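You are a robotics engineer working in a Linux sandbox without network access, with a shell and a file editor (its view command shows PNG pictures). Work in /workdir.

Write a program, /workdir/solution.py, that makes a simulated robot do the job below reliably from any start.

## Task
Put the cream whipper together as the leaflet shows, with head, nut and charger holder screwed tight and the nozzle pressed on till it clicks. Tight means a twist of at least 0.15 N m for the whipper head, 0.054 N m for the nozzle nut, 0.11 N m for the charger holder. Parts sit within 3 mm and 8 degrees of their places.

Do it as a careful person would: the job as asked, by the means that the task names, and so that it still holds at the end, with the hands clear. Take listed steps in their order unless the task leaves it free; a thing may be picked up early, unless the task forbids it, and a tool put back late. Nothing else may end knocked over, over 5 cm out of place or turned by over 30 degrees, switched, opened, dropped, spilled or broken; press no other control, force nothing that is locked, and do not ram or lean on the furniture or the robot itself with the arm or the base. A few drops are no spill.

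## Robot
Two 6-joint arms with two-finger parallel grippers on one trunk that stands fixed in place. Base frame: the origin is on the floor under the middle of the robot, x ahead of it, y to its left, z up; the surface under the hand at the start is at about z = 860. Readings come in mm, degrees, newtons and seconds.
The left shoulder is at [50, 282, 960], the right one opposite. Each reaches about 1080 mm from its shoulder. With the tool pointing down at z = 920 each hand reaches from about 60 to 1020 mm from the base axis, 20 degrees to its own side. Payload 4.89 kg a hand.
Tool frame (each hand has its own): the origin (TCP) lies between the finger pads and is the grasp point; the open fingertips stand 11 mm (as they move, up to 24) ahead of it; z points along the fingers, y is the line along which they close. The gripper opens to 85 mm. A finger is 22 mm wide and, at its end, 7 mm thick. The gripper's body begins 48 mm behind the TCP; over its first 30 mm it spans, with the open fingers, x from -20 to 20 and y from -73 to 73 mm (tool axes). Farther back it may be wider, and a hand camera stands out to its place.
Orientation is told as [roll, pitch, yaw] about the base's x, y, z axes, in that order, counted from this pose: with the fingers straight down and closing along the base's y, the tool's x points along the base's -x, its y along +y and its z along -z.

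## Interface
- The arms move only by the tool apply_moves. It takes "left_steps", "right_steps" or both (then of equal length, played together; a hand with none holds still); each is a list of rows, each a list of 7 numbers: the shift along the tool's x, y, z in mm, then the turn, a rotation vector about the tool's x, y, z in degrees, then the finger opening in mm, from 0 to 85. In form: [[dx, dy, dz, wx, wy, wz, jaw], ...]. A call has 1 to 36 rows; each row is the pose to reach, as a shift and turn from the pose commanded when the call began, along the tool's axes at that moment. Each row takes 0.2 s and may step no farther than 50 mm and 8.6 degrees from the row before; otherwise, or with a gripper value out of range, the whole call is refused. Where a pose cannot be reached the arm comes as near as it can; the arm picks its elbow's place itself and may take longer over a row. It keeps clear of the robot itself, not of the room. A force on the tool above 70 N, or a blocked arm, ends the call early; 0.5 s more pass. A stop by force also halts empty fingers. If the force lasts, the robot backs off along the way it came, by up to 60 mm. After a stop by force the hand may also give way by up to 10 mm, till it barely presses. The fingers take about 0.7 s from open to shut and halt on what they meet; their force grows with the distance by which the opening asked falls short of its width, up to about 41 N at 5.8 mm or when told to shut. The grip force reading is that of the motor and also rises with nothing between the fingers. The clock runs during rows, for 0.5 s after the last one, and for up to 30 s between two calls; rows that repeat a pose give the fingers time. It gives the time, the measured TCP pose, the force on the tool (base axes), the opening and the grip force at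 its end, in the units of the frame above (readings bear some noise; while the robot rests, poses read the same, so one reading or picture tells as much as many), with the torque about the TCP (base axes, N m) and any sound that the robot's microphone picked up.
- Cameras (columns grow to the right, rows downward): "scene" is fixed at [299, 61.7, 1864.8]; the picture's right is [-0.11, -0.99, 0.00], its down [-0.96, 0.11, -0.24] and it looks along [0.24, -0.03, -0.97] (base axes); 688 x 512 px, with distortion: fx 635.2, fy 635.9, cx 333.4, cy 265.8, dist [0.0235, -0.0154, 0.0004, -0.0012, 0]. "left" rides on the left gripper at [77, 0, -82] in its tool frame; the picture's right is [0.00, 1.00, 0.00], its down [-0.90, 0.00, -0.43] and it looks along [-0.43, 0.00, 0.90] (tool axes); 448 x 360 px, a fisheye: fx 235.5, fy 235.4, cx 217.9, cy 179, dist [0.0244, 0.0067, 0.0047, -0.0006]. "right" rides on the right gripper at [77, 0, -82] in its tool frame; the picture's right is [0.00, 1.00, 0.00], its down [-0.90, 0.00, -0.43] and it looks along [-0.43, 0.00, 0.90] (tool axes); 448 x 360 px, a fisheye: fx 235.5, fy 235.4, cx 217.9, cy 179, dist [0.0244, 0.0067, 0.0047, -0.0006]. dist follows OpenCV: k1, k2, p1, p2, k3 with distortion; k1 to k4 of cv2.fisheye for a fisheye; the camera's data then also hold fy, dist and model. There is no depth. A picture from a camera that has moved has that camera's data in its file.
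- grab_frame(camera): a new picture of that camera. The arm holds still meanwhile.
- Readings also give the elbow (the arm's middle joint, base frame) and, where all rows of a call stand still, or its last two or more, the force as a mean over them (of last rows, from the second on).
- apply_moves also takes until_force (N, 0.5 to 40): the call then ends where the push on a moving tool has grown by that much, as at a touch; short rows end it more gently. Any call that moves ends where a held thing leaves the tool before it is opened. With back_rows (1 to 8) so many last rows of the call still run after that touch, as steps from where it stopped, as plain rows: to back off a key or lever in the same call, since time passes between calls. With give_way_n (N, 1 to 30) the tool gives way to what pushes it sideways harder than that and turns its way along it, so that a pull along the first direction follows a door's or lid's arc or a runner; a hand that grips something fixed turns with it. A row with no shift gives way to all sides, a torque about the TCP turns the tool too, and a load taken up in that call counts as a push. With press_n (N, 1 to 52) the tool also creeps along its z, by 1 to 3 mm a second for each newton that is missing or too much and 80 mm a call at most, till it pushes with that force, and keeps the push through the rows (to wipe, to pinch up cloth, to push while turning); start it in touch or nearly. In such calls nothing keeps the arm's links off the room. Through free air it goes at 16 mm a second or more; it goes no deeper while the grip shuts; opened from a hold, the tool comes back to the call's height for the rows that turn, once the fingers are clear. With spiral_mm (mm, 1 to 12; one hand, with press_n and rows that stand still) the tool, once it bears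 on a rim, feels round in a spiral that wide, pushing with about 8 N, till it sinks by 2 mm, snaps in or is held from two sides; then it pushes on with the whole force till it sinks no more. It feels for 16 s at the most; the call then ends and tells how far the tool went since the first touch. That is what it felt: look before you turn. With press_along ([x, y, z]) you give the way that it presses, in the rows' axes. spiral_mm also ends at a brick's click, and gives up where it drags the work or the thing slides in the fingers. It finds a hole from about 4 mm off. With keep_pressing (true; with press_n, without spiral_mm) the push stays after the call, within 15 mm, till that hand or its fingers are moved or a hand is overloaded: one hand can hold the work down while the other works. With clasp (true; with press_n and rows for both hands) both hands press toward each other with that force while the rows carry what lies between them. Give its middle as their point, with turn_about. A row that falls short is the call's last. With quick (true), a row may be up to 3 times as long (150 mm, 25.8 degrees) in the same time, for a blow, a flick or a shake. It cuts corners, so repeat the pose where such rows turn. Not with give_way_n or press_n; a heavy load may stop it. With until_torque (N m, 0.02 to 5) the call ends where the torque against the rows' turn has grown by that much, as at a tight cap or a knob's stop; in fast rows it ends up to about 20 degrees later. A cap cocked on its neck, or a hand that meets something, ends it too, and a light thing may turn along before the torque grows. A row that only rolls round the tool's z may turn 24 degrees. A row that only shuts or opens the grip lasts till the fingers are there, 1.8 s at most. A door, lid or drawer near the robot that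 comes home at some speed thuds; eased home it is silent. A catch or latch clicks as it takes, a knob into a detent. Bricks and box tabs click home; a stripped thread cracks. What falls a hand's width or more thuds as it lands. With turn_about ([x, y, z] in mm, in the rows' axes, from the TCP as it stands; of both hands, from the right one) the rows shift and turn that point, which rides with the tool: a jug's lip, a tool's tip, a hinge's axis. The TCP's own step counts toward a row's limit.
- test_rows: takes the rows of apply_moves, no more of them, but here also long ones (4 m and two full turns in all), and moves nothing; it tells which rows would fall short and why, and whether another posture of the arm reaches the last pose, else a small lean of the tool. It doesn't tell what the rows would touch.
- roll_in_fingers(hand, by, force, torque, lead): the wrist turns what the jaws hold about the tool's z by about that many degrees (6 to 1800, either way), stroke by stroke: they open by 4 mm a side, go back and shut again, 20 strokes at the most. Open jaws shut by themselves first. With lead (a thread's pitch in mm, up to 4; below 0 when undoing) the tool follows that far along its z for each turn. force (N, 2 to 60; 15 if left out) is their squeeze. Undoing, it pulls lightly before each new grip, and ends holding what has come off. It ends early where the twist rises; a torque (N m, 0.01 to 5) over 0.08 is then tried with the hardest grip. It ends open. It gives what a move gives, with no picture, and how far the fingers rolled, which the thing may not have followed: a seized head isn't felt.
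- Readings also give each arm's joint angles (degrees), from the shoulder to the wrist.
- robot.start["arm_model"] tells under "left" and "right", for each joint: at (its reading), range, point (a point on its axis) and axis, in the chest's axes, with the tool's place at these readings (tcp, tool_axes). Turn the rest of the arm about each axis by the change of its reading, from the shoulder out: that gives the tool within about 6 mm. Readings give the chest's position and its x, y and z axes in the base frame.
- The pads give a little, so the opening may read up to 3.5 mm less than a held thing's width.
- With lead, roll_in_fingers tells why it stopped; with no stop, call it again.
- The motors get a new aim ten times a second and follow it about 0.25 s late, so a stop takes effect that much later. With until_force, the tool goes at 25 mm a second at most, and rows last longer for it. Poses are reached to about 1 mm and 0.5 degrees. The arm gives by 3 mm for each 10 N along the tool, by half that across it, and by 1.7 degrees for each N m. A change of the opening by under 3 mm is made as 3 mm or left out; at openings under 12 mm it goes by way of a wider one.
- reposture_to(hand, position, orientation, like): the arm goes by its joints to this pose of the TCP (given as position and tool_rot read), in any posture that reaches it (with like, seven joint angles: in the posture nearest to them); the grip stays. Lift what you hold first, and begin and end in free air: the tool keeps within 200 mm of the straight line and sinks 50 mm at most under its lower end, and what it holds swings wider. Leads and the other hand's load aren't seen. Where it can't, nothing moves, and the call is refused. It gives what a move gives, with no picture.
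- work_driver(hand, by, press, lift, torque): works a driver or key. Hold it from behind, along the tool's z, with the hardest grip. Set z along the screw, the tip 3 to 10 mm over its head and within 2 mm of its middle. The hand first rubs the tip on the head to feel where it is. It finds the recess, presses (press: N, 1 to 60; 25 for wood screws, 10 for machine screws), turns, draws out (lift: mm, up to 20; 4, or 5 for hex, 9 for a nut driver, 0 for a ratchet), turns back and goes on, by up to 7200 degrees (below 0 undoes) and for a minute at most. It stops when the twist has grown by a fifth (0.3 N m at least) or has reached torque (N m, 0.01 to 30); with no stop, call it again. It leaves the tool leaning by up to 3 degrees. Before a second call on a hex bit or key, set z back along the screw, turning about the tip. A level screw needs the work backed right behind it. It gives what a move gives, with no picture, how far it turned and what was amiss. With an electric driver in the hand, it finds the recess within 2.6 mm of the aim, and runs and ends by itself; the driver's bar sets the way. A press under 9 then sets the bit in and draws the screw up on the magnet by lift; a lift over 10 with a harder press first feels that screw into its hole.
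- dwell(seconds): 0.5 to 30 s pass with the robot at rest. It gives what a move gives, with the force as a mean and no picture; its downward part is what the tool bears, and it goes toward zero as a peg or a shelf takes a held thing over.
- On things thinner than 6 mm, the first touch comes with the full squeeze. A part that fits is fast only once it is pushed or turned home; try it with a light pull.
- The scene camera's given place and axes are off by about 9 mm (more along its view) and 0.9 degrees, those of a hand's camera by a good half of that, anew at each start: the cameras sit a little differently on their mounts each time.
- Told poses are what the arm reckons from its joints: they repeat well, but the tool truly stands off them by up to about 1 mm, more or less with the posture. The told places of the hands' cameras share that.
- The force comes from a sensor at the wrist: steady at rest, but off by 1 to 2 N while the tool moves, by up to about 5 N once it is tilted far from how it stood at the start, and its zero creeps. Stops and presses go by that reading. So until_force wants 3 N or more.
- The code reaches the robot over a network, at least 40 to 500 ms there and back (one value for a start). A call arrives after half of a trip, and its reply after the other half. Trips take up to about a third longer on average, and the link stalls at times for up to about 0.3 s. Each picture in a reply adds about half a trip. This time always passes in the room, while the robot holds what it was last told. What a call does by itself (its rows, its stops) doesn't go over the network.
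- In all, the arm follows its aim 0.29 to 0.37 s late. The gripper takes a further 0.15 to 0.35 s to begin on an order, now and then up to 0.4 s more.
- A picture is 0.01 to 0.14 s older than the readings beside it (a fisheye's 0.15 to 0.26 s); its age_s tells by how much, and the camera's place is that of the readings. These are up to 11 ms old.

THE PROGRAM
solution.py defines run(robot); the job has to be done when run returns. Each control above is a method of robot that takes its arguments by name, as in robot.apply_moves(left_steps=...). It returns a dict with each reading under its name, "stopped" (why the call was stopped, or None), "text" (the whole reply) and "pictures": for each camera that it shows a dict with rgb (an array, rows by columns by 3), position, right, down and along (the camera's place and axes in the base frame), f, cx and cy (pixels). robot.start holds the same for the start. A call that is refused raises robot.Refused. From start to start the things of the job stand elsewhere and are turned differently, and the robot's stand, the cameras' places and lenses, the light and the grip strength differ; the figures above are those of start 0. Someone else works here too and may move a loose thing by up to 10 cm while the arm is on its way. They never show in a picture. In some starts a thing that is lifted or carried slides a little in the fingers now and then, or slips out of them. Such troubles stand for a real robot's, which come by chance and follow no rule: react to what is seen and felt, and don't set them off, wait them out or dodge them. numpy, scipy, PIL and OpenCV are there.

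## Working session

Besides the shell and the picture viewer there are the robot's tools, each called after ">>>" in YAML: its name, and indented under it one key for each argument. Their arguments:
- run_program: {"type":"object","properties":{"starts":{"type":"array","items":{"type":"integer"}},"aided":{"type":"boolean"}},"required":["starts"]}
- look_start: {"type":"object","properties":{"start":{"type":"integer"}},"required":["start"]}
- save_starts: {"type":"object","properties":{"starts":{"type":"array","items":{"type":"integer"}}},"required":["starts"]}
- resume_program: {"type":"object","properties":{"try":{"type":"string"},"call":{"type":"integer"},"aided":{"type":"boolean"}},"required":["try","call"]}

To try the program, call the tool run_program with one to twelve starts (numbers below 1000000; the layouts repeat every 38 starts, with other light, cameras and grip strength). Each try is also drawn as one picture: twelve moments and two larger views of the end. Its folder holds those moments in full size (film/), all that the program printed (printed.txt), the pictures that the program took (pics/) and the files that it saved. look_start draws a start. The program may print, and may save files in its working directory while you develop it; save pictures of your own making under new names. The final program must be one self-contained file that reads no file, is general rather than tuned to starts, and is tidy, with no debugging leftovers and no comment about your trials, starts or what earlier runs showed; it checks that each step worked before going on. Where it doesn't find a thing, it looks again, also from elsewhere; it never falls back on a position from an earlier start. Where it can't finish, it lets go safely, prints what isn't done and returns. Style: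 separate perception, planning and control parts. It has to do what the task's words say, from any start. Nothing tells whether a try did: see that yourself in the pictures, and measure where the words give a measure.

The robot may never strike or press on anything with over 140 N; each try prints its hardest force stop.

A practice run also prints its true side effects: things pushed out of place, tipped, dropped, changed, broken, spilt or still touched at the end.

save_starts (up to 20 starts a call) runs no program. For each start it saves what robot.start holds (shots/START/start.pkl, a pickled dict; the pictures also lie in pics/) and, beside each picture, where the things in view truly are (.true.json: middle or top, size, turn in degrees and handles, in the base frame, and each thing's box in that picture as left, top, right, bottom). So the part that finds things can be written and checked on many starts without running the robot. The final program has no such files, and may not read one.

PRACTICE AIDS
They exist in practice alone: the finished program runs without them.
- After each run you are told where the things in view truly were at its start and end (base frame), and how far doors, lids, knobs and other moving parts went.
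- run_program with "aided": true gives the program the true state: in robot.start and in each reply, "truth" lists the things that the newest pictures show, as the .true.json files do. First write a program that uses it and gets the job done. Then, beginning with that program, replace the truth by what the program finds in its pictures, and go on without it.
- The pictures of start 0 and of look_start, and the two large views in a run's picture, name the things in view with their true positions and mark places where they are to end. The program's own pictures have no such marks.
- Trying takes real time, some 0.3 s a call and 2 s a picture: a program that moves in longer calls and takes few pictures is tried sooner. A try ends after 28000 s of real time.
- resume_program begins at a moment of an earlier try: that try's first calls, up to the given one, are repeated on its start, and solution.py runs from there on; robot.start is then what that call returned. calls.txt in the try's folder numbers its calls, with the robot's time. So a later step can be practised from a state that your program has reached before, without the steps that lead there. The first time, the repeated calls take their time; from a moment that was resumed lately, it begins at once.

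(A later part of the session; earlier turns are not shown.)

```bash
cd /workdir && ls . src dev && cat src/a_shapes.py
```

```text
.:
dev
pics
runs
shots
solution.py
src
start0

dev:
__pycache__
a.jpg
a.png
b.jpg
ba.py
build.py
c.jpg
collect.py
core.py
dbg.py
e1.py
edge.py
fit2.py
fitdims.py
lib.py
m0.jpg
m1.jpg
mont.py
off.py
survey.py
t1.py
vis.py
x.py

src:
a_shapes.py
b_view.py
c_find.py
d_kin.py
f_arm.py
"""Puts the cream whipper together: tube, gasket, head, nut, nozzle, charger, holder.

Lengths are in mm, angles in degrees, forces in N, torques in N m.
"""
import cv2
import numpy as np
from scipy.optimize import least_squares
from scipy.spatial.transform import Rotation

# ======================================================================================
# Geometry
# ======================================================================================

X, Y, Z = np.eye(3)
TOOL_DOWN = np.diag([-1.0, 1.0, -1.0])


def unit(v):
    v = np.asarray(v, float)
    return v / (np.linalg.norm(v, axis=-1, keepdims=True) + 1e-12)


def turn(vector):
    """Rotation matrix of a rotation vector in degrees."""
    return cv2.Rodrigues(np.radians(np.asarray(vector, float)))[0]


def turn_vector(matrix):
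    return Rotation.from_matrix(matrix).as_rotvec(degrees=True)


def heading(angle):
    return np.array([np.cos(np.radians(angle)), np.sin(np.radians(angle)), 0.0])


def bearing(v):
    return float(np.degrees(np.arctan2(v[1], v[0])))


def wrap(angle, period=360.0):
    return (angle + period / 2) % period - period / 2


def flat_distance(a, b):
    return float(np.hypot(a[0] - b[0], a[1] - b[1]))


class Pose:
    """A rigid placement: position p and axes R (as columns)."""

    def __init__(self, p=(0, 0, 0), R=np.eye(3)):
        self.p, self.R = np.array(p, float), np.array(R, float)

    def __matmul__(self, other):
        return Pose(self.p + self.R @ other.p, self.R @ other.R)

    def inverse(self):
        return Pose(-self.R.T @ self.p, self.R.T)

    def to_world(self, points):
        return np.asarray(points, float) @ self.R.T + self.p

    def to_local(self, points):
        return (np.asarray(points, float) - self.p) @ self.R

    def shifted(self, step):
        return Pose(self.p + step, self.R)

    def at_height(self, z):
        return Pose([self.p[0], self.p[1], z], self.R)

    def turned(self, vector, pivot):
        R = turn(vector)
        return Pose(pivot + R @ (self.p - pivot), R @ self.R)

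    @property
    def axis(self):
        return self.R[:, 2]

    @property
    def yaw(self):
        return bearing(self.R[:, 0])


def upright(p, yaw=0.0):
    return Pose(p, turn(Z * yaw))


def along(p, axis):
    """Pose at p whose z is the given axis."""
    z = unit(axis)
    y = unit(np.cross(z, Z if abs(z[2]) < 0.9 else X))
    return Pose(p, np.column_stack([np.cross(y, z), y, z]))


def tool_pose(p, yaw=0.0, lean=0.0):
    """Fingers down, camera looking toward yaw; lean swings the fingers that way too."""
    return Pose(p, turn(Z * yaw) @ turn(-Y * lean) @ TOOL_DOWN)


# ======================================================================================
# The parts, as solids of revolution
# ======================================================================================

class Lathe:
    """Outline (radius, height[, shows as a line]) run anticlockwise, spun about its z."""

    CELL, SKIN = 0.2, 2

    def __init__(self, outline, place=Pose()):
        self.outline, self.place = outline, place
        self.corners = np.array([c[:2] for c in outline], float)
        self.lined = np.array([len(c) > 2 for c in outline])
        self.sides = np.roll(self.corners, -1, axis=0) - self.corners
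        self.normals = unit(self.sides[:, ::-1] * [1, -1])
        self.radius, self.top = self.corners.max(axis=0)
        mask = np.zeros((int(self.top / self.CELL) + 4, int(self.radius / self.CELL) + 4), np.uint8)
        cv2.fillPoly(mask, [np.round(self.corners / self.CELL + [0, 1]).astype(np.int32)], 1)
        self.solid = cv2.erode(mask, np.ones((2 * self.SKIN + 1,) * 2, np.uint8)) > 0

    def skin(self, gap=4.0):
        """Points spread over the surface."""
        rings = [corner + side * share for corner, side in zip(self.corners, self.sides)
                 for share in np.arange(0, 1, gap / (np.linalg.norm(side) + 1e-6))]
        return self.place.to_world([r * heading(angle) + Z * z for r, z in rings
                                    for angle in np.linspace(0, 360, int(2 * np.pi * r / gap) + 2)[1:]])

    def blocks(self, points, eye):
        """Which of the points this solid hides from the eye (all in its own frame)."""
        middle = Z * self.top / 2
        reach = np.hypot(self.radius, self.top / 2)
        way = unit(eye - points)
        nearest = ((middle - points) * way).sum(axis=1)
        miss = np.linalg.norm(points + way * nearest[:, None] - middle, axis=1)
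        near = (miss < reach) & (nearest > -reach)
        hidden = np.zeros(len(points), bool)
        if near.any():
            steps = np.maximum(nearest[near] - reach, 0.7)[:, None] + reach * 2 * np.linspace(0, 1, 48) ** 1.6
            q = points[near, None] + way[near, None] * steps[..., None]
            row = np.clip(q[..., 2] / self.CELL + 1.5, 0, self.solid.shape[0] - 1).astype(int)
            col = np.minimum(np.hypot(q[..., 0], q[..., 1]) / self.CELL + 0.5, self.solid.shape[1] - 1)
            hidden[near] = self.solid[row, col.astype(int)].any(axis=1)
        return hidden

    def edges(self, eye, gap):
        """Points and tangents of the contour and of the lined rims, as seen from the eye."""
        points, tangents = [], []
        off, toward = np.hypot(eye[0], eye[1]) + 1e-6, np.arctan2(eye[1], eye[0])
        for i, (r, z) in enumerate(self.corners):
            if r <= 0:
                continue
            count = max(10, int(2 * np.pi * r / gap))
            a = toward + (np.arange(count) + 0.5) * 2 * np.pi / count
            sight = np.column_stack([off * np.cos(a - toward) - r, np.full(count, eye[2] - z)])
            before, after = sight @ self.normals[i - 1] > 0, sight @ self.normals[i] > 0
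            a = a[(before | after) if self.lined[i] else (before != after)]
            points.append(np.column_stack([r * np.cos(a), r * np.sin(a), np.full(len(a), z)]))
            tangents.append(np.column_stack([-np.sin(a), np.cos(a), 0 * a]))
            dr, dz = self.sides[i]
            cosine = (r + dr / dz * (eye[2] - z)) / off if dz > 0.9 else 1.0
            if abs(cosine) < 1:
                count = max(1, int(round(np.hypot(dr, dz) / gap)))
                share = (np.arange(count)[:, None] + 0.5) / count
                for a in toward + np.arccos(cosine) * np.array([1, -1]):
                    out = np.array([np.cos(a), np.sin(a), 0.0])
                    points.append(out * r + Z * z + share * (out * dr + Z * dz))
                    tangents.append(np.tile(unit(out * dr + Z * dz), (count, 1)))
        return np.vstack(points), np.vstack(tangents)


class Shape:
    """A part: lathes in one frame, with its foot at the origin and z up as it is fitted.

    Its face (colour, inner and outer radius, lowest and highest z) is where its colour shows.
    """

    def __init__(self, name, face, lathes, lines=()):
        self.name, self.lathes, self.lines = name, lathes, lines
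        self.radius, self.height = lathes[0].radius, lathes[0].top
        self.skin = np.vstack([lathe.skin() for lathe in lathes])
        self.colour, inner, outer, low, high = face
        k = np.arange(40) + 0.5
        r = np.sqrt(inner ** 2 + (outer ** 2 - inner ** 2) * k / 40)
        self.face = np.column_stack([r * np.cos(2.4 * k), r * np.sin(2.4 * k), low + (high - low) * (0.755 * k % 1)])

    def hides(self, points, eye):
        hidden = np.zeros(len(points), bool)
        for lathe in self.lathes:
            hidden |= lathe.blocks(lathe.place.to_local(points), lathe.place.to_local(eye))
        return hidden

    def edges(self, eye, gap):
        found = [(lathe.place, *lathe.edges(lathe.place.to_local(eye), gap)) for lathe in self.lathes]
        for start, end in self.lines:
            steps = np.arange(2 * gap, np.linalg.norm(end - start), 4 * gap)
            found.append((along(start, end - start), np.outer(steps, Z), np.tile(Z, (len(steps), 1))))
        points = np.vstack([place.to_world(p) for place, p, _ in found])
        tangents = np.vstack([t @ place.R.T for place, _, t in found])
        seen = ~self.hides(points, eye)
        return points[seen], tangents[seen]


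def rod(start, end, radius):
    span = np.subtract(end, start)
    length = np.linalg.norm(span)
    return Lathe([(0, 0), (radius, 0), (radius, length), (0, length)], along(start, span))


LINE = True
HEAD_DECK = 30.0
INLET = np.array([14.3, 0.0, HEAD_DECK])
STEM = np.array([-16.5, 0.0, HEAD_DECK])
LEVER = [(0, 14, 29), (0, 17, 41), (0, 33, 39), (0, 43, 15)]

BOTTLE = Shape("bottle", ("black", 0, 14, 135, 135), [Lathe(
    [(0, 0), (31, 0), (31, 107), (21, 120), (21.9, 122), (21.9, 135, LINE), (15.8, 135, LINE), (15.8, 3), (0, 3)])])
TUBE = Shape("tube", ("white", 14, 20, 44, 44), [Lathe(
    [(11.3, 0, LINE), (14.3, 0), (14.3, 42.5), (21.5, 42.5), (21.5, 43.7, LINE), (14, 43.7), (14, 52),
     (11.3, 52, LINE)])])
GASKET = Shape("gasket", ("red", 17.5, 20.5, 3, 3), [Lathe([(16, 0), (21.8, 0), (21.8, 4), (16, 4)])])
HEAD = Shape("head", ("steel", 0, 26, HEAD_DECK, HEAD_DECK), [
    Lathe([(24, 0), (28.7, 0), (28.7, 22), (28, 23), (28, HEAD_DECK, LINE), (0, HEAD_DECK), (0, 22), (24, 22)]),
    Lathe([(5.2, 0), (10, 0), (10, 10.8, LINE), (5.2, 10.8, LINE)], Pose(INLET)),
    Lathe([(0, 0), (3.1, 0), (3.1, 11.5), (0, 11.5)], Pose(STEM)),
    *[rod(a, b, 2.9) for a, b in zip(LEVER, LEVER[1:])]])
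NUT = Shape("nut", ("steel", 0, 6, 2, 15), [Lathe(
    [(3.6, 0, LINE), (9.2, 0, LINE), (9.2, 15, LINE), (4, 15), (4, 25), (0, 25), (0, 13), (3.6, 13)])])
NOZZLE = Shape("nozzle", ("white", 0, 6, 2, 29), [Lathe(
    [(4.2, 0, LINE), (7.6, 0), (7.6, 11), (8.3, 14), (8.3, 23.5), (3.6, 38), (0, 38), (0, 12), (4.2, 12)])])
CHARGER = Shape("charger", ("gold", 0, 7, 20, 58), [Lathe(
    [(0, 0), (3.9, 0), (3.9, 10.5), (8.7, 19.5), (8.7, 56.3), (7.5, 60.7), (4.4, 63.8), (0, 65)])])
HOLDER = Shape("holder", ("black", 0, 12, 3, 71), [Lathe(
    [(11, 0, LINE), (14, 0), (14.3, 70), (10, 75), (0, 75), (0, 71), (11, 71)])])

TABLE_TOP, BOARD_TOP = 860.0, 872.0
BOARD_HALF = np.array([135.0, 440.0])
BOARD_CORNERS = np.array([[1, 1, 0], [-1, 1, 0], [-1, -1, 0], [1, -1, 0]]) * [*BOARD_HALF, 0]
POST_AT, RING_AT = np.array([-50.0, 220.0, 0.0]), np.array([38.0, -130.0, 0.0])
POST = Shape("post", ("wood", 0, 18, 18, 18), [Lathe([(0, 0), (19, 0), (19, 18), (0, 18)])])
RING = Shape("ring", ("wood", 5, 12, 12, 12), [Lathe([(4.5, 0), (13, 0), (13, 12, LINE), (4.5, 12, LINE)])])
BOARD = Shape("board", ("wood", 0, 100, 0, 0), [Lathe(RING.lathes[0].outline, Pose(RING_AT))],
              list(zip(BOARD_CORNERS, np.roll(BOARD_CORNERS, 1, axis=0))))


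class Thing:
    """A part and where it is."""

    def __init__(self, shape, pose):
        self.shape, self.pose = shape, pose

    @property
    def middle(self):
        return self.pose.p + self.pose.axis * self.shape.height / 2

    @property
    def standing(self):
        return self.pose.axis[2] > 0.9

    def hides(self, points, eye):
        return self.shape.hides(self.pose.to_local(points), self.pose.to_local(eye))

    def shifted(self, step):
        return Thing(self.shape, self.pose.shifted(step))
```

```bash
cd /workdir && cat src/b_view.py src/c_find.py
```

```text
# ======================================================================================
# Perception
# ======================================================================================

def fingertip(opening):
    """How far the fingertips stand ahead of the TCP at this opening."""
    return 24.0 - 57.15 + np.sqrt(57.15 ** 2 - (opening / 2 - 6.0) ** 2)


def finger_boxes(opening):
    """Lowest and highest corners, in the tool's frame, of boxes round the pads and their links."""
    half, tip = opening / 2, fingertip(opening)
    pad = [(-11.5, half - 0.5, tip - 42), (11.5, half + 8, tip + 0.5)]
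    link = [(-20, min(half, 12), -60), (20, half + 30, tip - 37)]
    return np.sort(np.array([pad, link, np.multiply(pad, [1, -1, 1]), np.multiply(link, [1, -1, 1])]), axis=1)


class View:
    """One picture with its camera model; mount corrects the told place of the camera."""

    def __init__(self, picture, mount, tool, opening):
        self.rgb, self.tool, self.fingers = picture["rgb"], tool, finger_boxes(opening)
        u, _, v = np.linalg.svd(np.column_stack([picture["right"], picture["down"], picture["along"]]))
        self.told = Pose(picture["position"], u @ v)
        self.focal = np.array([picture["f"], picture["fy"]])
        self.centre = np.array([picture["cx"], picture["cy"]])
        self.dist = np.array(picture["dist"], float)
        self.size = np.array(self.rgb.shape[1::-1])
        self.set_mount(mount)
        red, green, blue = cv2.split(cv2.GaussianBlur(self.rgb.astype(np.float32), (0, 0), 0.6))
        self.tones = cv2.merge([(red + green + blue) / 3, 1.3 * (red - blue), 1.3 * (red - 2 * green + blue) / 2])
        self.edge_field, self.colours = edge_field(self.tones), {}

    def colour(self, name):
        if name not in self.colours:
            self.colours[name] = colour_map(self.rgb, name)
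        return self.colours[name]

    def set_mount(self, mount):
        self.camera = self.told @ Pose(mount[:3], turn(mount[3:]))

    def project(self, points):
        q, k = self.camera.to_local(points), self.dist
        off = np.hypot(q[..., 0], q[..., 1]) + 1e-9
        angle = np.arctan2(off, q[..., 2])
        bent = angle * np.polyval([k[3], k[2], k[1], k[0], 1], np.minimum(angle, 1.4) ** 2)
        return q[..., :2] * (bent / off)[..., None] * self.focal + self.centre

    def pixel_size(self, point):
        return float(np.linalg.norm(point - self.camera.p) / self.focal[0])

    def in_picture(self, pixels):
        return np.all((pixels > 4) & (pixels < self.size - 5), axis=-1)

    def behind_hand(self, points):
        """Which points the camera's own gripper hides."""
        eye = self.tool.to_local(self.camera.p)
        way = self.tool.to_local(points) - eye + 1e-9
        ends = (self.fingers - eye)[:, :, None] / way
        enter, leave = ends.min(axis=1).max(axis=2), ends.max(axis=1).min(axis=2)
        return ((enter < leave) & (enter < 1) & (leave > 0)).any(axis=0)

    def sees(self, points, others=()):
        seen = self.in_picture(self.project(points)) & ~self.behind_hand(points)
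        for other in others:
            seen &= ~other.hides(points, self.camera.p)
        return seen

    def free_pixels(self, others):
        """1 where neither the gripper nor one of the other things covers the picture."""
        free = np.ones(self.rgb.shape[:2], np.float32)
        corners = [self.tool.to_world(np.stack(np.meshgrid(*box.T), axis=-1).reshape(-1, 3)) for box in self.fingers]
        for points in corners + [other.pose.to_world(other.shape.skin) for other in others]:
            cv2.fillConvexPoly(free, cv2.convexHull(np.round(self.project(points)).astype(np.int32)), 0)
        return cv2.erode(free, np.ones((5, 5), np.uint8))

    def outline(self, thing, others=(), gap=2.5):
        """Visible edge points of a thing: base frame, pixels, and normals in the picture."""
        pose = thing.pose
        points, tangents = thing.shape.edges(pose.to_local(self.camera.p), gap * self.pixel_size(thing.middle))
        points, tangents = pose.to_world(points), tangents @ pose.R.T
        seen = self.sees(points, others)
        points, pixels = points[seen], self.project(points[seen])
        way = unit(self.project(points + 0.1 * tangents[seen]) - pixels)
        return points, pixels, way[:, ::-1] * [-1, 1]

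    def nearest_edges(self, pixels, normals, span):
        """Distance along each normal to the best edge within the span, and its strength (0 to 1)."""
        offsets = np.arange(-span - 0.75, span + 0.76, 0.25)
        line = pixels[:, None] + normals[:, None] * offsets[None, :, None]
        sideways = (normals[:, ::-1] * [-1, 1])[:, None]
        tones = sum(cv2.remap(self.tones, (line + k * sideways).astype(np.float32), None, cv2.INTER_CUBIC,
                              borderMode=cv2.BORDER_REPLICATE) for k in (-1, 0, 1)) / 3
        slope = np.linalg.norm(tones[:, 4:] - tones[:, :-4], axis=2)
        left, middle, right, offsets = slope[:, :-2], slope[:, 1:-1], slope[:, 2:], offsets[3:-3]
        merit = np.minimum(middle, 25) * np.exp(-0.7 * (offsets / span) ** 2) * (middle >= left) * (middle > right)
        best = np.arange(len(pixels)), merit.argmax(axis=1)
        fine = (left[best] - right[best]) / np.minimum(left[best] - 2 * middle[best] + right[best], -1e-6) / 8
        strength = np.clip((middle[best] - 2.5) / 12, 0, 1) * (merit[best] > 0)
        return (offsets[best[1]] + np.clip(fine, -0.2, 0.2)), strength


def slide(direction, doubt):
    """A freedom of a fit: a shift along a direction, with the doubt about its first guess."""
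    return np.concatenate([direction, np.zeros(3)]), doubt


def swing(axis, doubt):
    return np.concatenate([np.zeros(3), axis]), doubt


MOUNT_DOUBT = np.array([5.0, 5.0, 7.0, 0.5, 0.5, 0.5])


def refine(views, thing, freedoms, others=(), spans=(4, 3, 2, 1.5, 1.5), mount=None):
    """Draws a thing's outline onto the edges in the views; with a mount, fits that as well.

    Returns the thing, the share of its outline that lies on edges in each view, and the mount.
    """
    twists = np.array([twist for twist, _ in freedoms])
    doubts = np.array([doubt for _, doubt in freedoms], float)
    count, values = len(twists), np.zeros(len(twists))
    if mount is not None:
        doubts, values = np.concatenate([doubts, MOUNT_DOUBT]), np.concatenate([values, mount])
    stiffness = np.diag(1.0 / doubts ** 2)

    def placed(x):
        move = x[:count] @ twists
        return thing.pose.turned(move[3:], thing.middle).shifted(move[:3])

    def aim(view, x):
        if mount is not None:
            view.set_mount(x[count:])

    for span in spans:
        normal_matrix, gradient, shares = stiffness.copy(), -stiffness @ values, []
        pose = placed(values)
        for view in views:
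            aim(view, values)
            points, pixels, normals = view.outline(Thing(thing.shape, pose), others)
            if len(points) < 6:
                shares.append(0.0)
                continue
            offsets, strength = view.nearest_edges(pixels, normals, span)
            shares.append(float(np.mean(strength * np.exp(-0.5 * (offsets / 0.7) ** 2))))
            weights, local, columns = strength / (1 + (offsets / (0.3 * span)) ** 2), pose.to_local(points), []
            for nudge in 0.01 * np.eye(len(values)):
                aim(view, values + nudge)
                moved = view.project(placed(values + nudge).to_world(local))
                columns.append(((moved - pixels) * normals).sum(axis=1) / 0.01)
            jacobian = np.column_stack(columns)
            normal_matrix += jacobian.T @ (jacobian * weights[:, None])
            gradient += jacobian.T @ (weights * offsets)
        values = values + np.linalg.solve(normal_matrix, gradient)
    for view in views:
        aim(view, values)
    return Thing(thing.shape, placed(values)), np.array(shares), values[count:]



def ramp(values, low, high):
    return np.clip((values - low) / (high - low), 0, 1)


def colour_map(rgb, colour):
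    """How much each pixel looks like that colour and unlike wood, from 0 to 1."""
    smooth = cv2.GaussianBlur(rgb.astype(np.float32), (0, 0), 0.8)
    red, green, blue = cv2.split(np.log(smooth + 12))
    pale, light = ramp(blue - red, -0.6, 0.0), smooth.max(axis=2)
    if colour == "red":
        return ramp(red - 2 * green + blue, 0.05, 0.5)
    if colour == "gold":
        return ramp(2.5 * green - 1.5 * red - blue, 0.1, 0.45)
    if colour == "black":
        return ramp(pale, 0.2, 0.7) * ramp(light, 160, 80)
    if colour == "white":
        return pale * ramp(light, 60, 190)
    return pale * ramp(light, 30, 80)


def edge_field(tones):
    """Each pixel's edge direction as a doubled angle, about 1 long where the edge is clear."""
    dx, dy = (cv2.Sobel(tones, cv2.CV_32F, *order, scale=1 / 8) for order in ((1, 0), (0, 1)))
    xx, yy, xy = (dx * dx).sum(axis=2), (dy * dy).sum(axis=2), (dx * dy).sum(axis=2)
    return cv2.merge([xx - yy, 2 * xy]) / (xx + yy + 36)[..., None]


def sample(image, pixels):
    return cv2.remap(image, pixels.astype(np.float32), None, cv2.INTER_LINEAR, borderMode=cv2.BORDER_REPLICATE)


def halo(pixels, width=3.0, count=32):
    """Pixels round the hull of the given ones, and for each the nearest given one."""
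    hull = cv2.convexHull(pixels.astype(np.float32))[:, 0]
    hull = np.vstack([hull, hull[:1]])
    run = np.concatenate([[0], np.cumsum(np.linalg.norm(np.diff(hull, axis=0), axis=1))])
    ring = np.column_stack([np.interp(np.linspace(0, run[-1], count, endpoint=False), run, c) for c in hull.T])
    out = unit(np.roll(ring, -1, axis=0) - np.roll(ring, 1, axis=0))[:, ::-1] * [1, -1]
    return ring + width * out, np.linalg.norm(ring[:, None] - pixels, axis=2).argmin(axis=1)


def evidence(view, thing, shifts, others):
    """How well the thing, moved by each shift, agrees with the view, and how much the view counts."""
    points, pixels, normals = view.outline(thing, others)
    face = thing.pose.to_world(thing.shape.face)
    face = face[view.sees(face, others)]
    if len(points) < 10 or len(face) < 12:
        return 0.0, 0.0

    def moved(points, pixels):
        rates = np.stack([view.project(points + axis) - view.project(points) for axis in (X, Y)])
        return pixels + np.tensordot(shifts[:, :2], rates, 1)

    doubled = np.column_stack([normals[:, 0] ** 2 - normals[:, 1] ** 2, 2 * normals[:, 0] * normals[:, 1]])
    lines = (sample(view.edge_field, moved(points, pixels)) * doubled).sum(axis=2).mean(axis=1)
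    weight = (len(face) / len(thing.shape.face)) ** 2 / view.pixel_size(thing.middle) ** 2
    if thing.shape.colour == "wood":
        return lines, weight
    colour, (around, nearest) = view.colour(thing.shape.colour), halo(pixels)
    inside = sample(colour, moved(face, view.project(face))).mean(axis=1)
    outside = sample(colour, moved(points[nearest], around)).mean(axis=1)
    return 0.65 * lines + 0.35 * (inside - outside) / (1.2 - outside), weight


def match(views, things, reach, others=()):
    """Slides each guess over the table; returns (score, thing) for each, the best first."""
    step = max(0.8, 1.4 * min(view.pixel_size(things[0].middle) for view in views))
    ticks = step * np.arange(-np.ceil(reach / step), np.ceil(reach / step) + 1)
    shifts = np.stack(np.meshgrid(ticks, ticks, [0.0]), axis=-1).reshape(-1, 3)
    results = []
    for thing in things:
        found = [evidence(view, thing, shifts, others) for view in views]
        scores = sum(score * weight for score, weight in found) / (sum(weight for _, weight in found) + 0.05)
        results.append((float(np.max(scores)), thing.shifted(shifts[np.argmax(scores)])))
    return sorted(results, key=lambda result: -result[0])


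def spots(views, thing, grid, others, count):
    """The places on a level grid where the thing's face shows best."""
    face = thing.pose.to_world(thing.shape.face)
    size = np.sqrt(face[:, :2].var(axis=0).sum()) / np.linalg.norm(grid[0, 1] - grid[0, 0])
    points = np.concatenate([grid[..., :2], np.full(grid.shape[:2] + (1,), face[:, 2].mean())], axis=2)
    total, weights = 0.0, 0.05
    for view in views:
        pixels = view.project(points)
        free = sample(view.free_pixels(others), pixels) * view.in_picture(pixels)
        colour = sample(view.colour(thing.shape.colour), pixels) * free
        near, far = (cv2.GaussianBlur(colour, (0, 0), s) / (cv2.GaussianBlur(free, (0, 0), s) + 0.01)
                     for s in (0.7 * size, 1.5 * size + 2))
        weight = free * (view.focal[0] / np.linalg.norm(points - view.camera.p, axis=2)) ** 2
        total, weights = total + weight * (near - far) / (1.2 - far), weights + weight
    score = (total / weights).astype(np.float32)
    peaks = (score == cv2.dilate(score, np.ones((int(2 * size) + 3,) * 2, np.uint8))) & (score > 0.01)
    return points[peaks][np.argsort(-score[peaks])[:count]]


def level_grid(frame, half, step=3.0):
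    a, b = (np.arange(-h, h + 1, step) for h in half)
    return frame.to_world(np.stack(np.meshgrid(a, b, [0.0]), axis=-1)[:, :, 0])


def standing(shape, p, z, yaw=0.0):
    return Thing(shape, upright([p[0], p[1], z], yaw))


def lying(shape, p, z, azimuth):
    axis = heading(azimuth)
    return Thing(shape, along(np.array([p[0], p[1], z + shape.radius]) - axis * shape.height / 2, axis))


def find_board(views, grid):
    """The board's pose, told by the gasket on its post and by the board's edges."""
    results = []
    for spot in spots(views, standing(GASKET, grid[0, 0], BOARD_TOP + POST.height), grid, (), 4):
        score, gasket = match(views, [standing(GASKET, spot, BOARD_TOP + POST.height)], 8)[0]
        boards = [Thing(BOARD, upright(gasket.pose.at_height(BOARD_TOP).p, yaw) @ Pose(-POST_AT))
                  for yaw in np.arange(-30, 30.1, 0.75)] if score > 0.3 else []
        results += [(score + 2 * lines, board) for lines, board in match(views, boards, 8)[:1]] if boards else []
    return max(results, key=lambda result: result[0]) if results else (0.0, None)


def calibrate(views, bottle):
    """Finds how a hand's camera truly sits from its views of the bottle; returns that and the bottle."""
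    mouth = bottle.pose.p + Z * BOTTLE.height
    views = [view for view in views if view.sees(bottle.pose.to_world(BOTTLE.face)).all()]
    seen = [view.project(match([view], [bottle], 22)[0][1].pose.p + Z * BOTTLE.height) for view in views]

    def misses(values):
        for view in views:
            view.set_mount(values[:6])
        return np.concatenate([view.project(mouth + [*values[6:], 0]) - pixel for view, pixel in zip(views, seen)]
                              + [values[:6] / MOUNT_DOUBT])

    values = least_squares(misses, np.zeros(8), loss="soft_l1", diff_step=None).x
    bottle, shares, mount = refine(views, bottle.shifted([*values[6:], 0]), [slide(X, 5), slide(Y, 5)],
                                   spans=(3, 2, 2, 1.5, 1.5), mount=values[:6])
    return mount, bottle, shares
```

```bash
cd /workdir && cat src/d_kin.py src/f_arm.py dev/off.py dev/dbg.py dev/build.py
```

```text
# ======================================================================================
# Planning
# ======================================================================================

class Kinematics:
    """An arm's chain of joints, to tell what it can reach and how its wrist has to wind."""

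    JOINTS = [0, 1, 3, 4, 5, 6]
    MARGIN = np.array([5, 5, 14, 5, 5, 6])

    def __init__(self, model, chest):
        self.rest = np.array(model["at"], float)[self.JOINTS]
        self.limits = np.array(model["range"], float)[self.JOINTS]
        self.points = chest.to_world(np.array(model["point"], float)[self.JOINTS])
        self.axes = unit(np.array(model["axis"], float)[self.JOINTS]) @ chest.R.T
        self.tool = chest @ Pose(model["tcp"], Rotation.from_matrix(np.transpose(model["tool_axes"])).as_matrix())

    def forward(self, angles):
        """The tool's pose, and a point on each joint's axis with that axis."""
        R, p, points, axes = np.eye(3), np.zeros(3), [], []
        for point, axis, angle in zip(self.points, self.axes, angles - self.rest):
            points.append(p + R @ point)
            axes.append(R @ axis)
            R = R @ turn(axis * angle)
            p = points[-1] - R @ point
        return Pose(p, R) @ self.tool, np.array(points), np.array(axes)

    def solve(self, goal):
        """Joint angles for a tool pose in the working posture, or None."""
        angles = self.rest.copy()
        angles[0] += self.axes[0, 2] * wrap(bearing(goal.p - self.points[0]) - bearing(self.tool.p - self.points[0]))
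        tool, _, axes = self.forward(angles)
        angles[5] += np.sign(axes[5] @ tool.axis) * turn_vector(tool.R.T @ goal.R)[2]
        for _ in range(25):
            tool, points, axes = self.forward(angles)
            error = np.concatenate([(goal.p - tool.p) / 300, cv2.Rodrigues(goal.R @ tool.R.T)[0].ravel()])
            if np.linalg.norm(error) < 1e-4:
                angles[5] = wrap(angles[5])
                inside = (angles > self.limits[:, 0] + self.MARGIN) & (angles < self.limits[:, 1] - self.MARGIN)
                return angles if inside.all() and 20 < angles[4] < 160 else None
            jacobian = np.vstack([np.cross(axes, tool.p - points).T / 300, axes.T])
            step = np.linalg.solve(jacobian.T @ jacobian + 1e-4 * np.eye(6), jacobian.T @ error)
            angles = angles + np.degrees(step * min(1.0, 0.5 / np.abs(step).max()))
        return None

    def path(self, start, angles, goal, stride, twist):
        """Tool poses on the straight line to the goal, turned the way the joints can follow."""
        target = self.solve(goal)
        if target is None:
            return None
        slack = turn_vector(self.forward(angles)[0].R.T @ start.R)
        shares = np.linspace(0, 1, 13)
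        turns = Rotation.from_matrix([self.forward(angles + s * (target - angles))[0].R for s in shares])
        fastest = np.degrees((turns[:-1].inv() * turns[1:]).magnitude()).max() * 12 + np.linalg.norm(slack)
        count = int(max(1, np.ceil(np.linalg.norm(goal.p - start.p) / stride), np.ceil(fastest / twist)))
        return [Pose(start.p + s * (goal.p - start.p),
                     self.forward(angles + s * (target - angles))[0].R @ turn((1 - s) * slack))
                for s in np.arange(1, count) / count] + [goal]


# ======================================================================================
# Control
# ======================================================================================

class Setback(Exception):
    """A step did not work out; it may be tried again."""


class Link:
    """The robot and its newest readings."""

    def __init__(self, robot):
        self.robot, self.readings = robot, dict(robot.start)

    def call(self, control, **arguments):
        try:
            reply = getattr(self.robot, control)(**arguments)
        except self.robot.Refused as refusal:
            raise Setback(f"{control} was refused: {refusal}") from refusal
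        self.readings.update(reply)
        return reply


class Arm:
    """Moves, grips and takes pictures with one arm."""

    MAX_ROWS = 36
    GIVE = 0.48

    def __init__(self, link, name):
        self.link, self.name = link, name
        chest = Pose(link.readings["chest position"], np.transpose(link.readings["chest axes"]))
        self.kinematics = Kinematics(link.readings["arm_model"][name], chest)
        self.jaw, self.aim = 85.0, self.pose
        self.mount = np.zeros(6)

    def reading(self, what):
        return np.array(self.link.readings[f"{self.name}_{what}"], float)

    @property
    def pose(self):
        return Pose(self.reading("position"),
                    Rotation.from_euler("xyz", self.reading("tool_rot"), degrees=True).as_matrix() @ TOOL_DOWN)

    @property
    def angles(self):
        return self.reading("joint angles")[Kinematics.JOINTS]

    @property
    def opening(self):
        return float(self.reading("grip_width"))

    def reaches(self, pose):
        return self.kinematics.solve(pose) is not None

    def follow(self, poses, rest=1, **options):
        """Plays tool poses as rows; returns why they were stopped, or None."""
        count = self.MAX_ROWS - rest
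        for first in range(0, len(poses), count):
            batch, base = poses[first:first + count], self.aim.inverse()
            rows = [[*map(float, step.p), *map(float, turn_vector(step.R)), self.jaw]
                    for step in (base @ pose for pose in batch + batch[-1:] * rest)]
            stopped = self.link.call("apply_moves", **{f"{self.name}_steps": rows}, **options)["stopped"]
            self.aim = self.pose if stopped else batch[-1]
            if stopped:
                return stopped
        return None

    def move(self, *goals, stride=45.0, twist=8.0):
        """Goes through free air, straight from goal to goal."""
        poses, start, angles = [], self.aim, self.angles
        for goal in goals:
            leg = self.kinematics.path(start, angles, goal, stride, twist)
            if leg is None:
                raise Setback(f"the {self.name} arm can't reach there")
            poses, start, angles = poses + leg, goal, self.kinematics.solve(goal)
        stopped = self.follow(poses)
        for _ in range(3):
            miss = goals[-1].inverse() @ self.pose
            off, askew = np.linalg.norm(miss.p), np.linalg.norm(turn_vector(miss.R))
            if stopped or off > 10 or askew > 5:
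                raise Setback(f"the {self.name} arm was held up: {stopped}")
            if off < 1.3 and askew < 0.8:
                self.aim = self.aim @ Pose(0.3 * miss.p, turn(0.3 * turn_vector(miss.R)))
                break
            self.aim = self.pose
            stopped = self.follow([goals[-1]])

    def set_jaw(self, opening):
        self.jaw = float(np.clip(opening, 0, 85))
        self.follow([self.aim], rest=0)
        return self.opening

    def feel(self, start, step, force=3.0, pace=1.2):
        """Creeps from a pose by a step in the base frame; True if it ended at a touch."""
        count = max(1, int(np.ceil(np.linalg.norm(step) / pace)))
        return bool(self.follow([start.shifted(step * k / count) for k in range(1, count + 1)], until_force=force))

    def press(self, poses, force, **options):
        """Plays rows while pushing along the tool, then takes the push off again."""
        stopped = self.follow(poses, press_n=force, **options)
        self.pushed, self.twist = self.reading("ft_force")[2], self.reading("ft_torque")[2]
        self.depth = self.pose.p[2]
        if not stopped:
            self.aim = self.aim.at_height(self.depth - self.GIVE * self.pushed)
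        return stopped

    def ease(self):
        self.follow([self.aim.at_height(self.pose.p[2])])

    def view(self):
        picture = self.link.call("grab_frame", camera=self.name)["pictures"][self.name]
        return View(picture, self.mount, self.pose, self.opening)

import sys,json,glob,pickle; sys.path.insert(0,'/workdir/dev')
exec(open('/workdir/dev/core.py').read()); exec(open('/workdir/dev/dbg.py').read()); exec(open('/workdir/dev/e1.py').read())
CAM=Pose([77,0,-82],np.column_stack([[0,1,0],unit([-.903,0,-.43]),unit([-.43,0,.903])]))
def load(path,mount=None,opening=85):
    d=json.load(open(path.replace('.png','')+'.json')); d['rgb']=cv2.imread(path.replace('.png','')+'.png')[:,:,::-1].copy()
    name='left' if 'left' in path else 'right' if 'right' in path else None
    v=View(d,MOUNTS[name] if mount is None and name else np.zeros(6) if mount is None else mount)
    if name: v.tool,v.opening=v.told@CAM.inverse(),opening
    return v
def dataset(n):
    f=glob.glob(f'/workdir/runs/*_start{n}/data.pkl'); return pickle.load(open(sorted(f)[-1],'rb'))
def asview(d,mount=np.zeros(6)):
    return View(d['pic'],mount,Pose(*d['tool']) if d['tool'] else None,d['opening'])
import pickle
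np.set_printoptions(precision=2,suppress=True,linewidth=200)
NAMES={'bottle':'whipper bottle','tube':'measuring tube','gasket':'head gasket','head':'whipper head','nut':'nozzle nut','nozzle':'piping nozzle','charger':'gas charger','holder':'charger holder'}
def show(a,tag=''):
    l=a.link.readings; h=a.name
    print(f"{tag:10s} t{l['clock']}",l[h+'_position'],l[h+'_tool_rot'],'F',l[h+'_ft_force'],'T',l[h+'_ft_torque'],'w',l[h+'_grip_width'],l[h+'_grasp_force'],'|',(l['stopped'] or '')[:38],*[x[:150] for x in l['text'].split('\n') if not x.startswith(('left','right','chest','clock','stopped'))])
def tr(link,name):
    for t in link.readings.get('truth') or []:
        if t['name']==NAMES[name]: return t
def ptruth(link,*names):
    for n in names:
        t=tr(link,n); print('   truth',n,t and (t['centre'],t['yaw'],t['tilt'],t['foot_top_z']))
def overlay(view,things,others=(),S=400,half=None,c=None):
    uv=[view.outline(t,[o for o in list(things)+list(others) if o is not t])[1] for t in things]; uv=np.vstack(uv+[np.zeros((0,2))])
    if len(uv)==0: uv=np.array([[0,0],view.size])
    c=(uv.min(0)+uv.max(0))/2 if c is None else np.array(c); half=half or (uv.max(0)-uv.min(0)).max()/2*1.3+6
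    sc=S/2/half; M=np.array([[sc,0,S/2-c[0]*sc],[0,sc,S/2-c[1]*sc]])
    im=cv2.warpAffine(np.ascontiguousarray(view.rgb[:,:,::-1]),M,(S,S),flags=cv2.INTER_CUBIC)
    for q in uv: cv2.circle(im,tuple(int(v*16) for v in (q-c)*sc+S/2),16,(0,255,0),-1,cv2.LINE_AA,4)
    return im
def mont(ims,cols,out):
    ims=list(ims)+[ims[0]*0]*(-len(ims)%cols); cv2.imwrite(out,np.vstack([np.hstack(ims[i:i+cols]) for i in range(0,len(ims),cols)]))
import sys,glob
src=''.join(open(f).read() for f in sorted(glob.glob('/workdir/src/*.py')))
open('/workdir/dev/core.py','w').write(src)
for f in sys.argv[1:]: src+='\n'+open('/workdir/dev/'+f).read()
open('/workdir/solution.py','w').write(src.rstrip('\n')+'\n')
```

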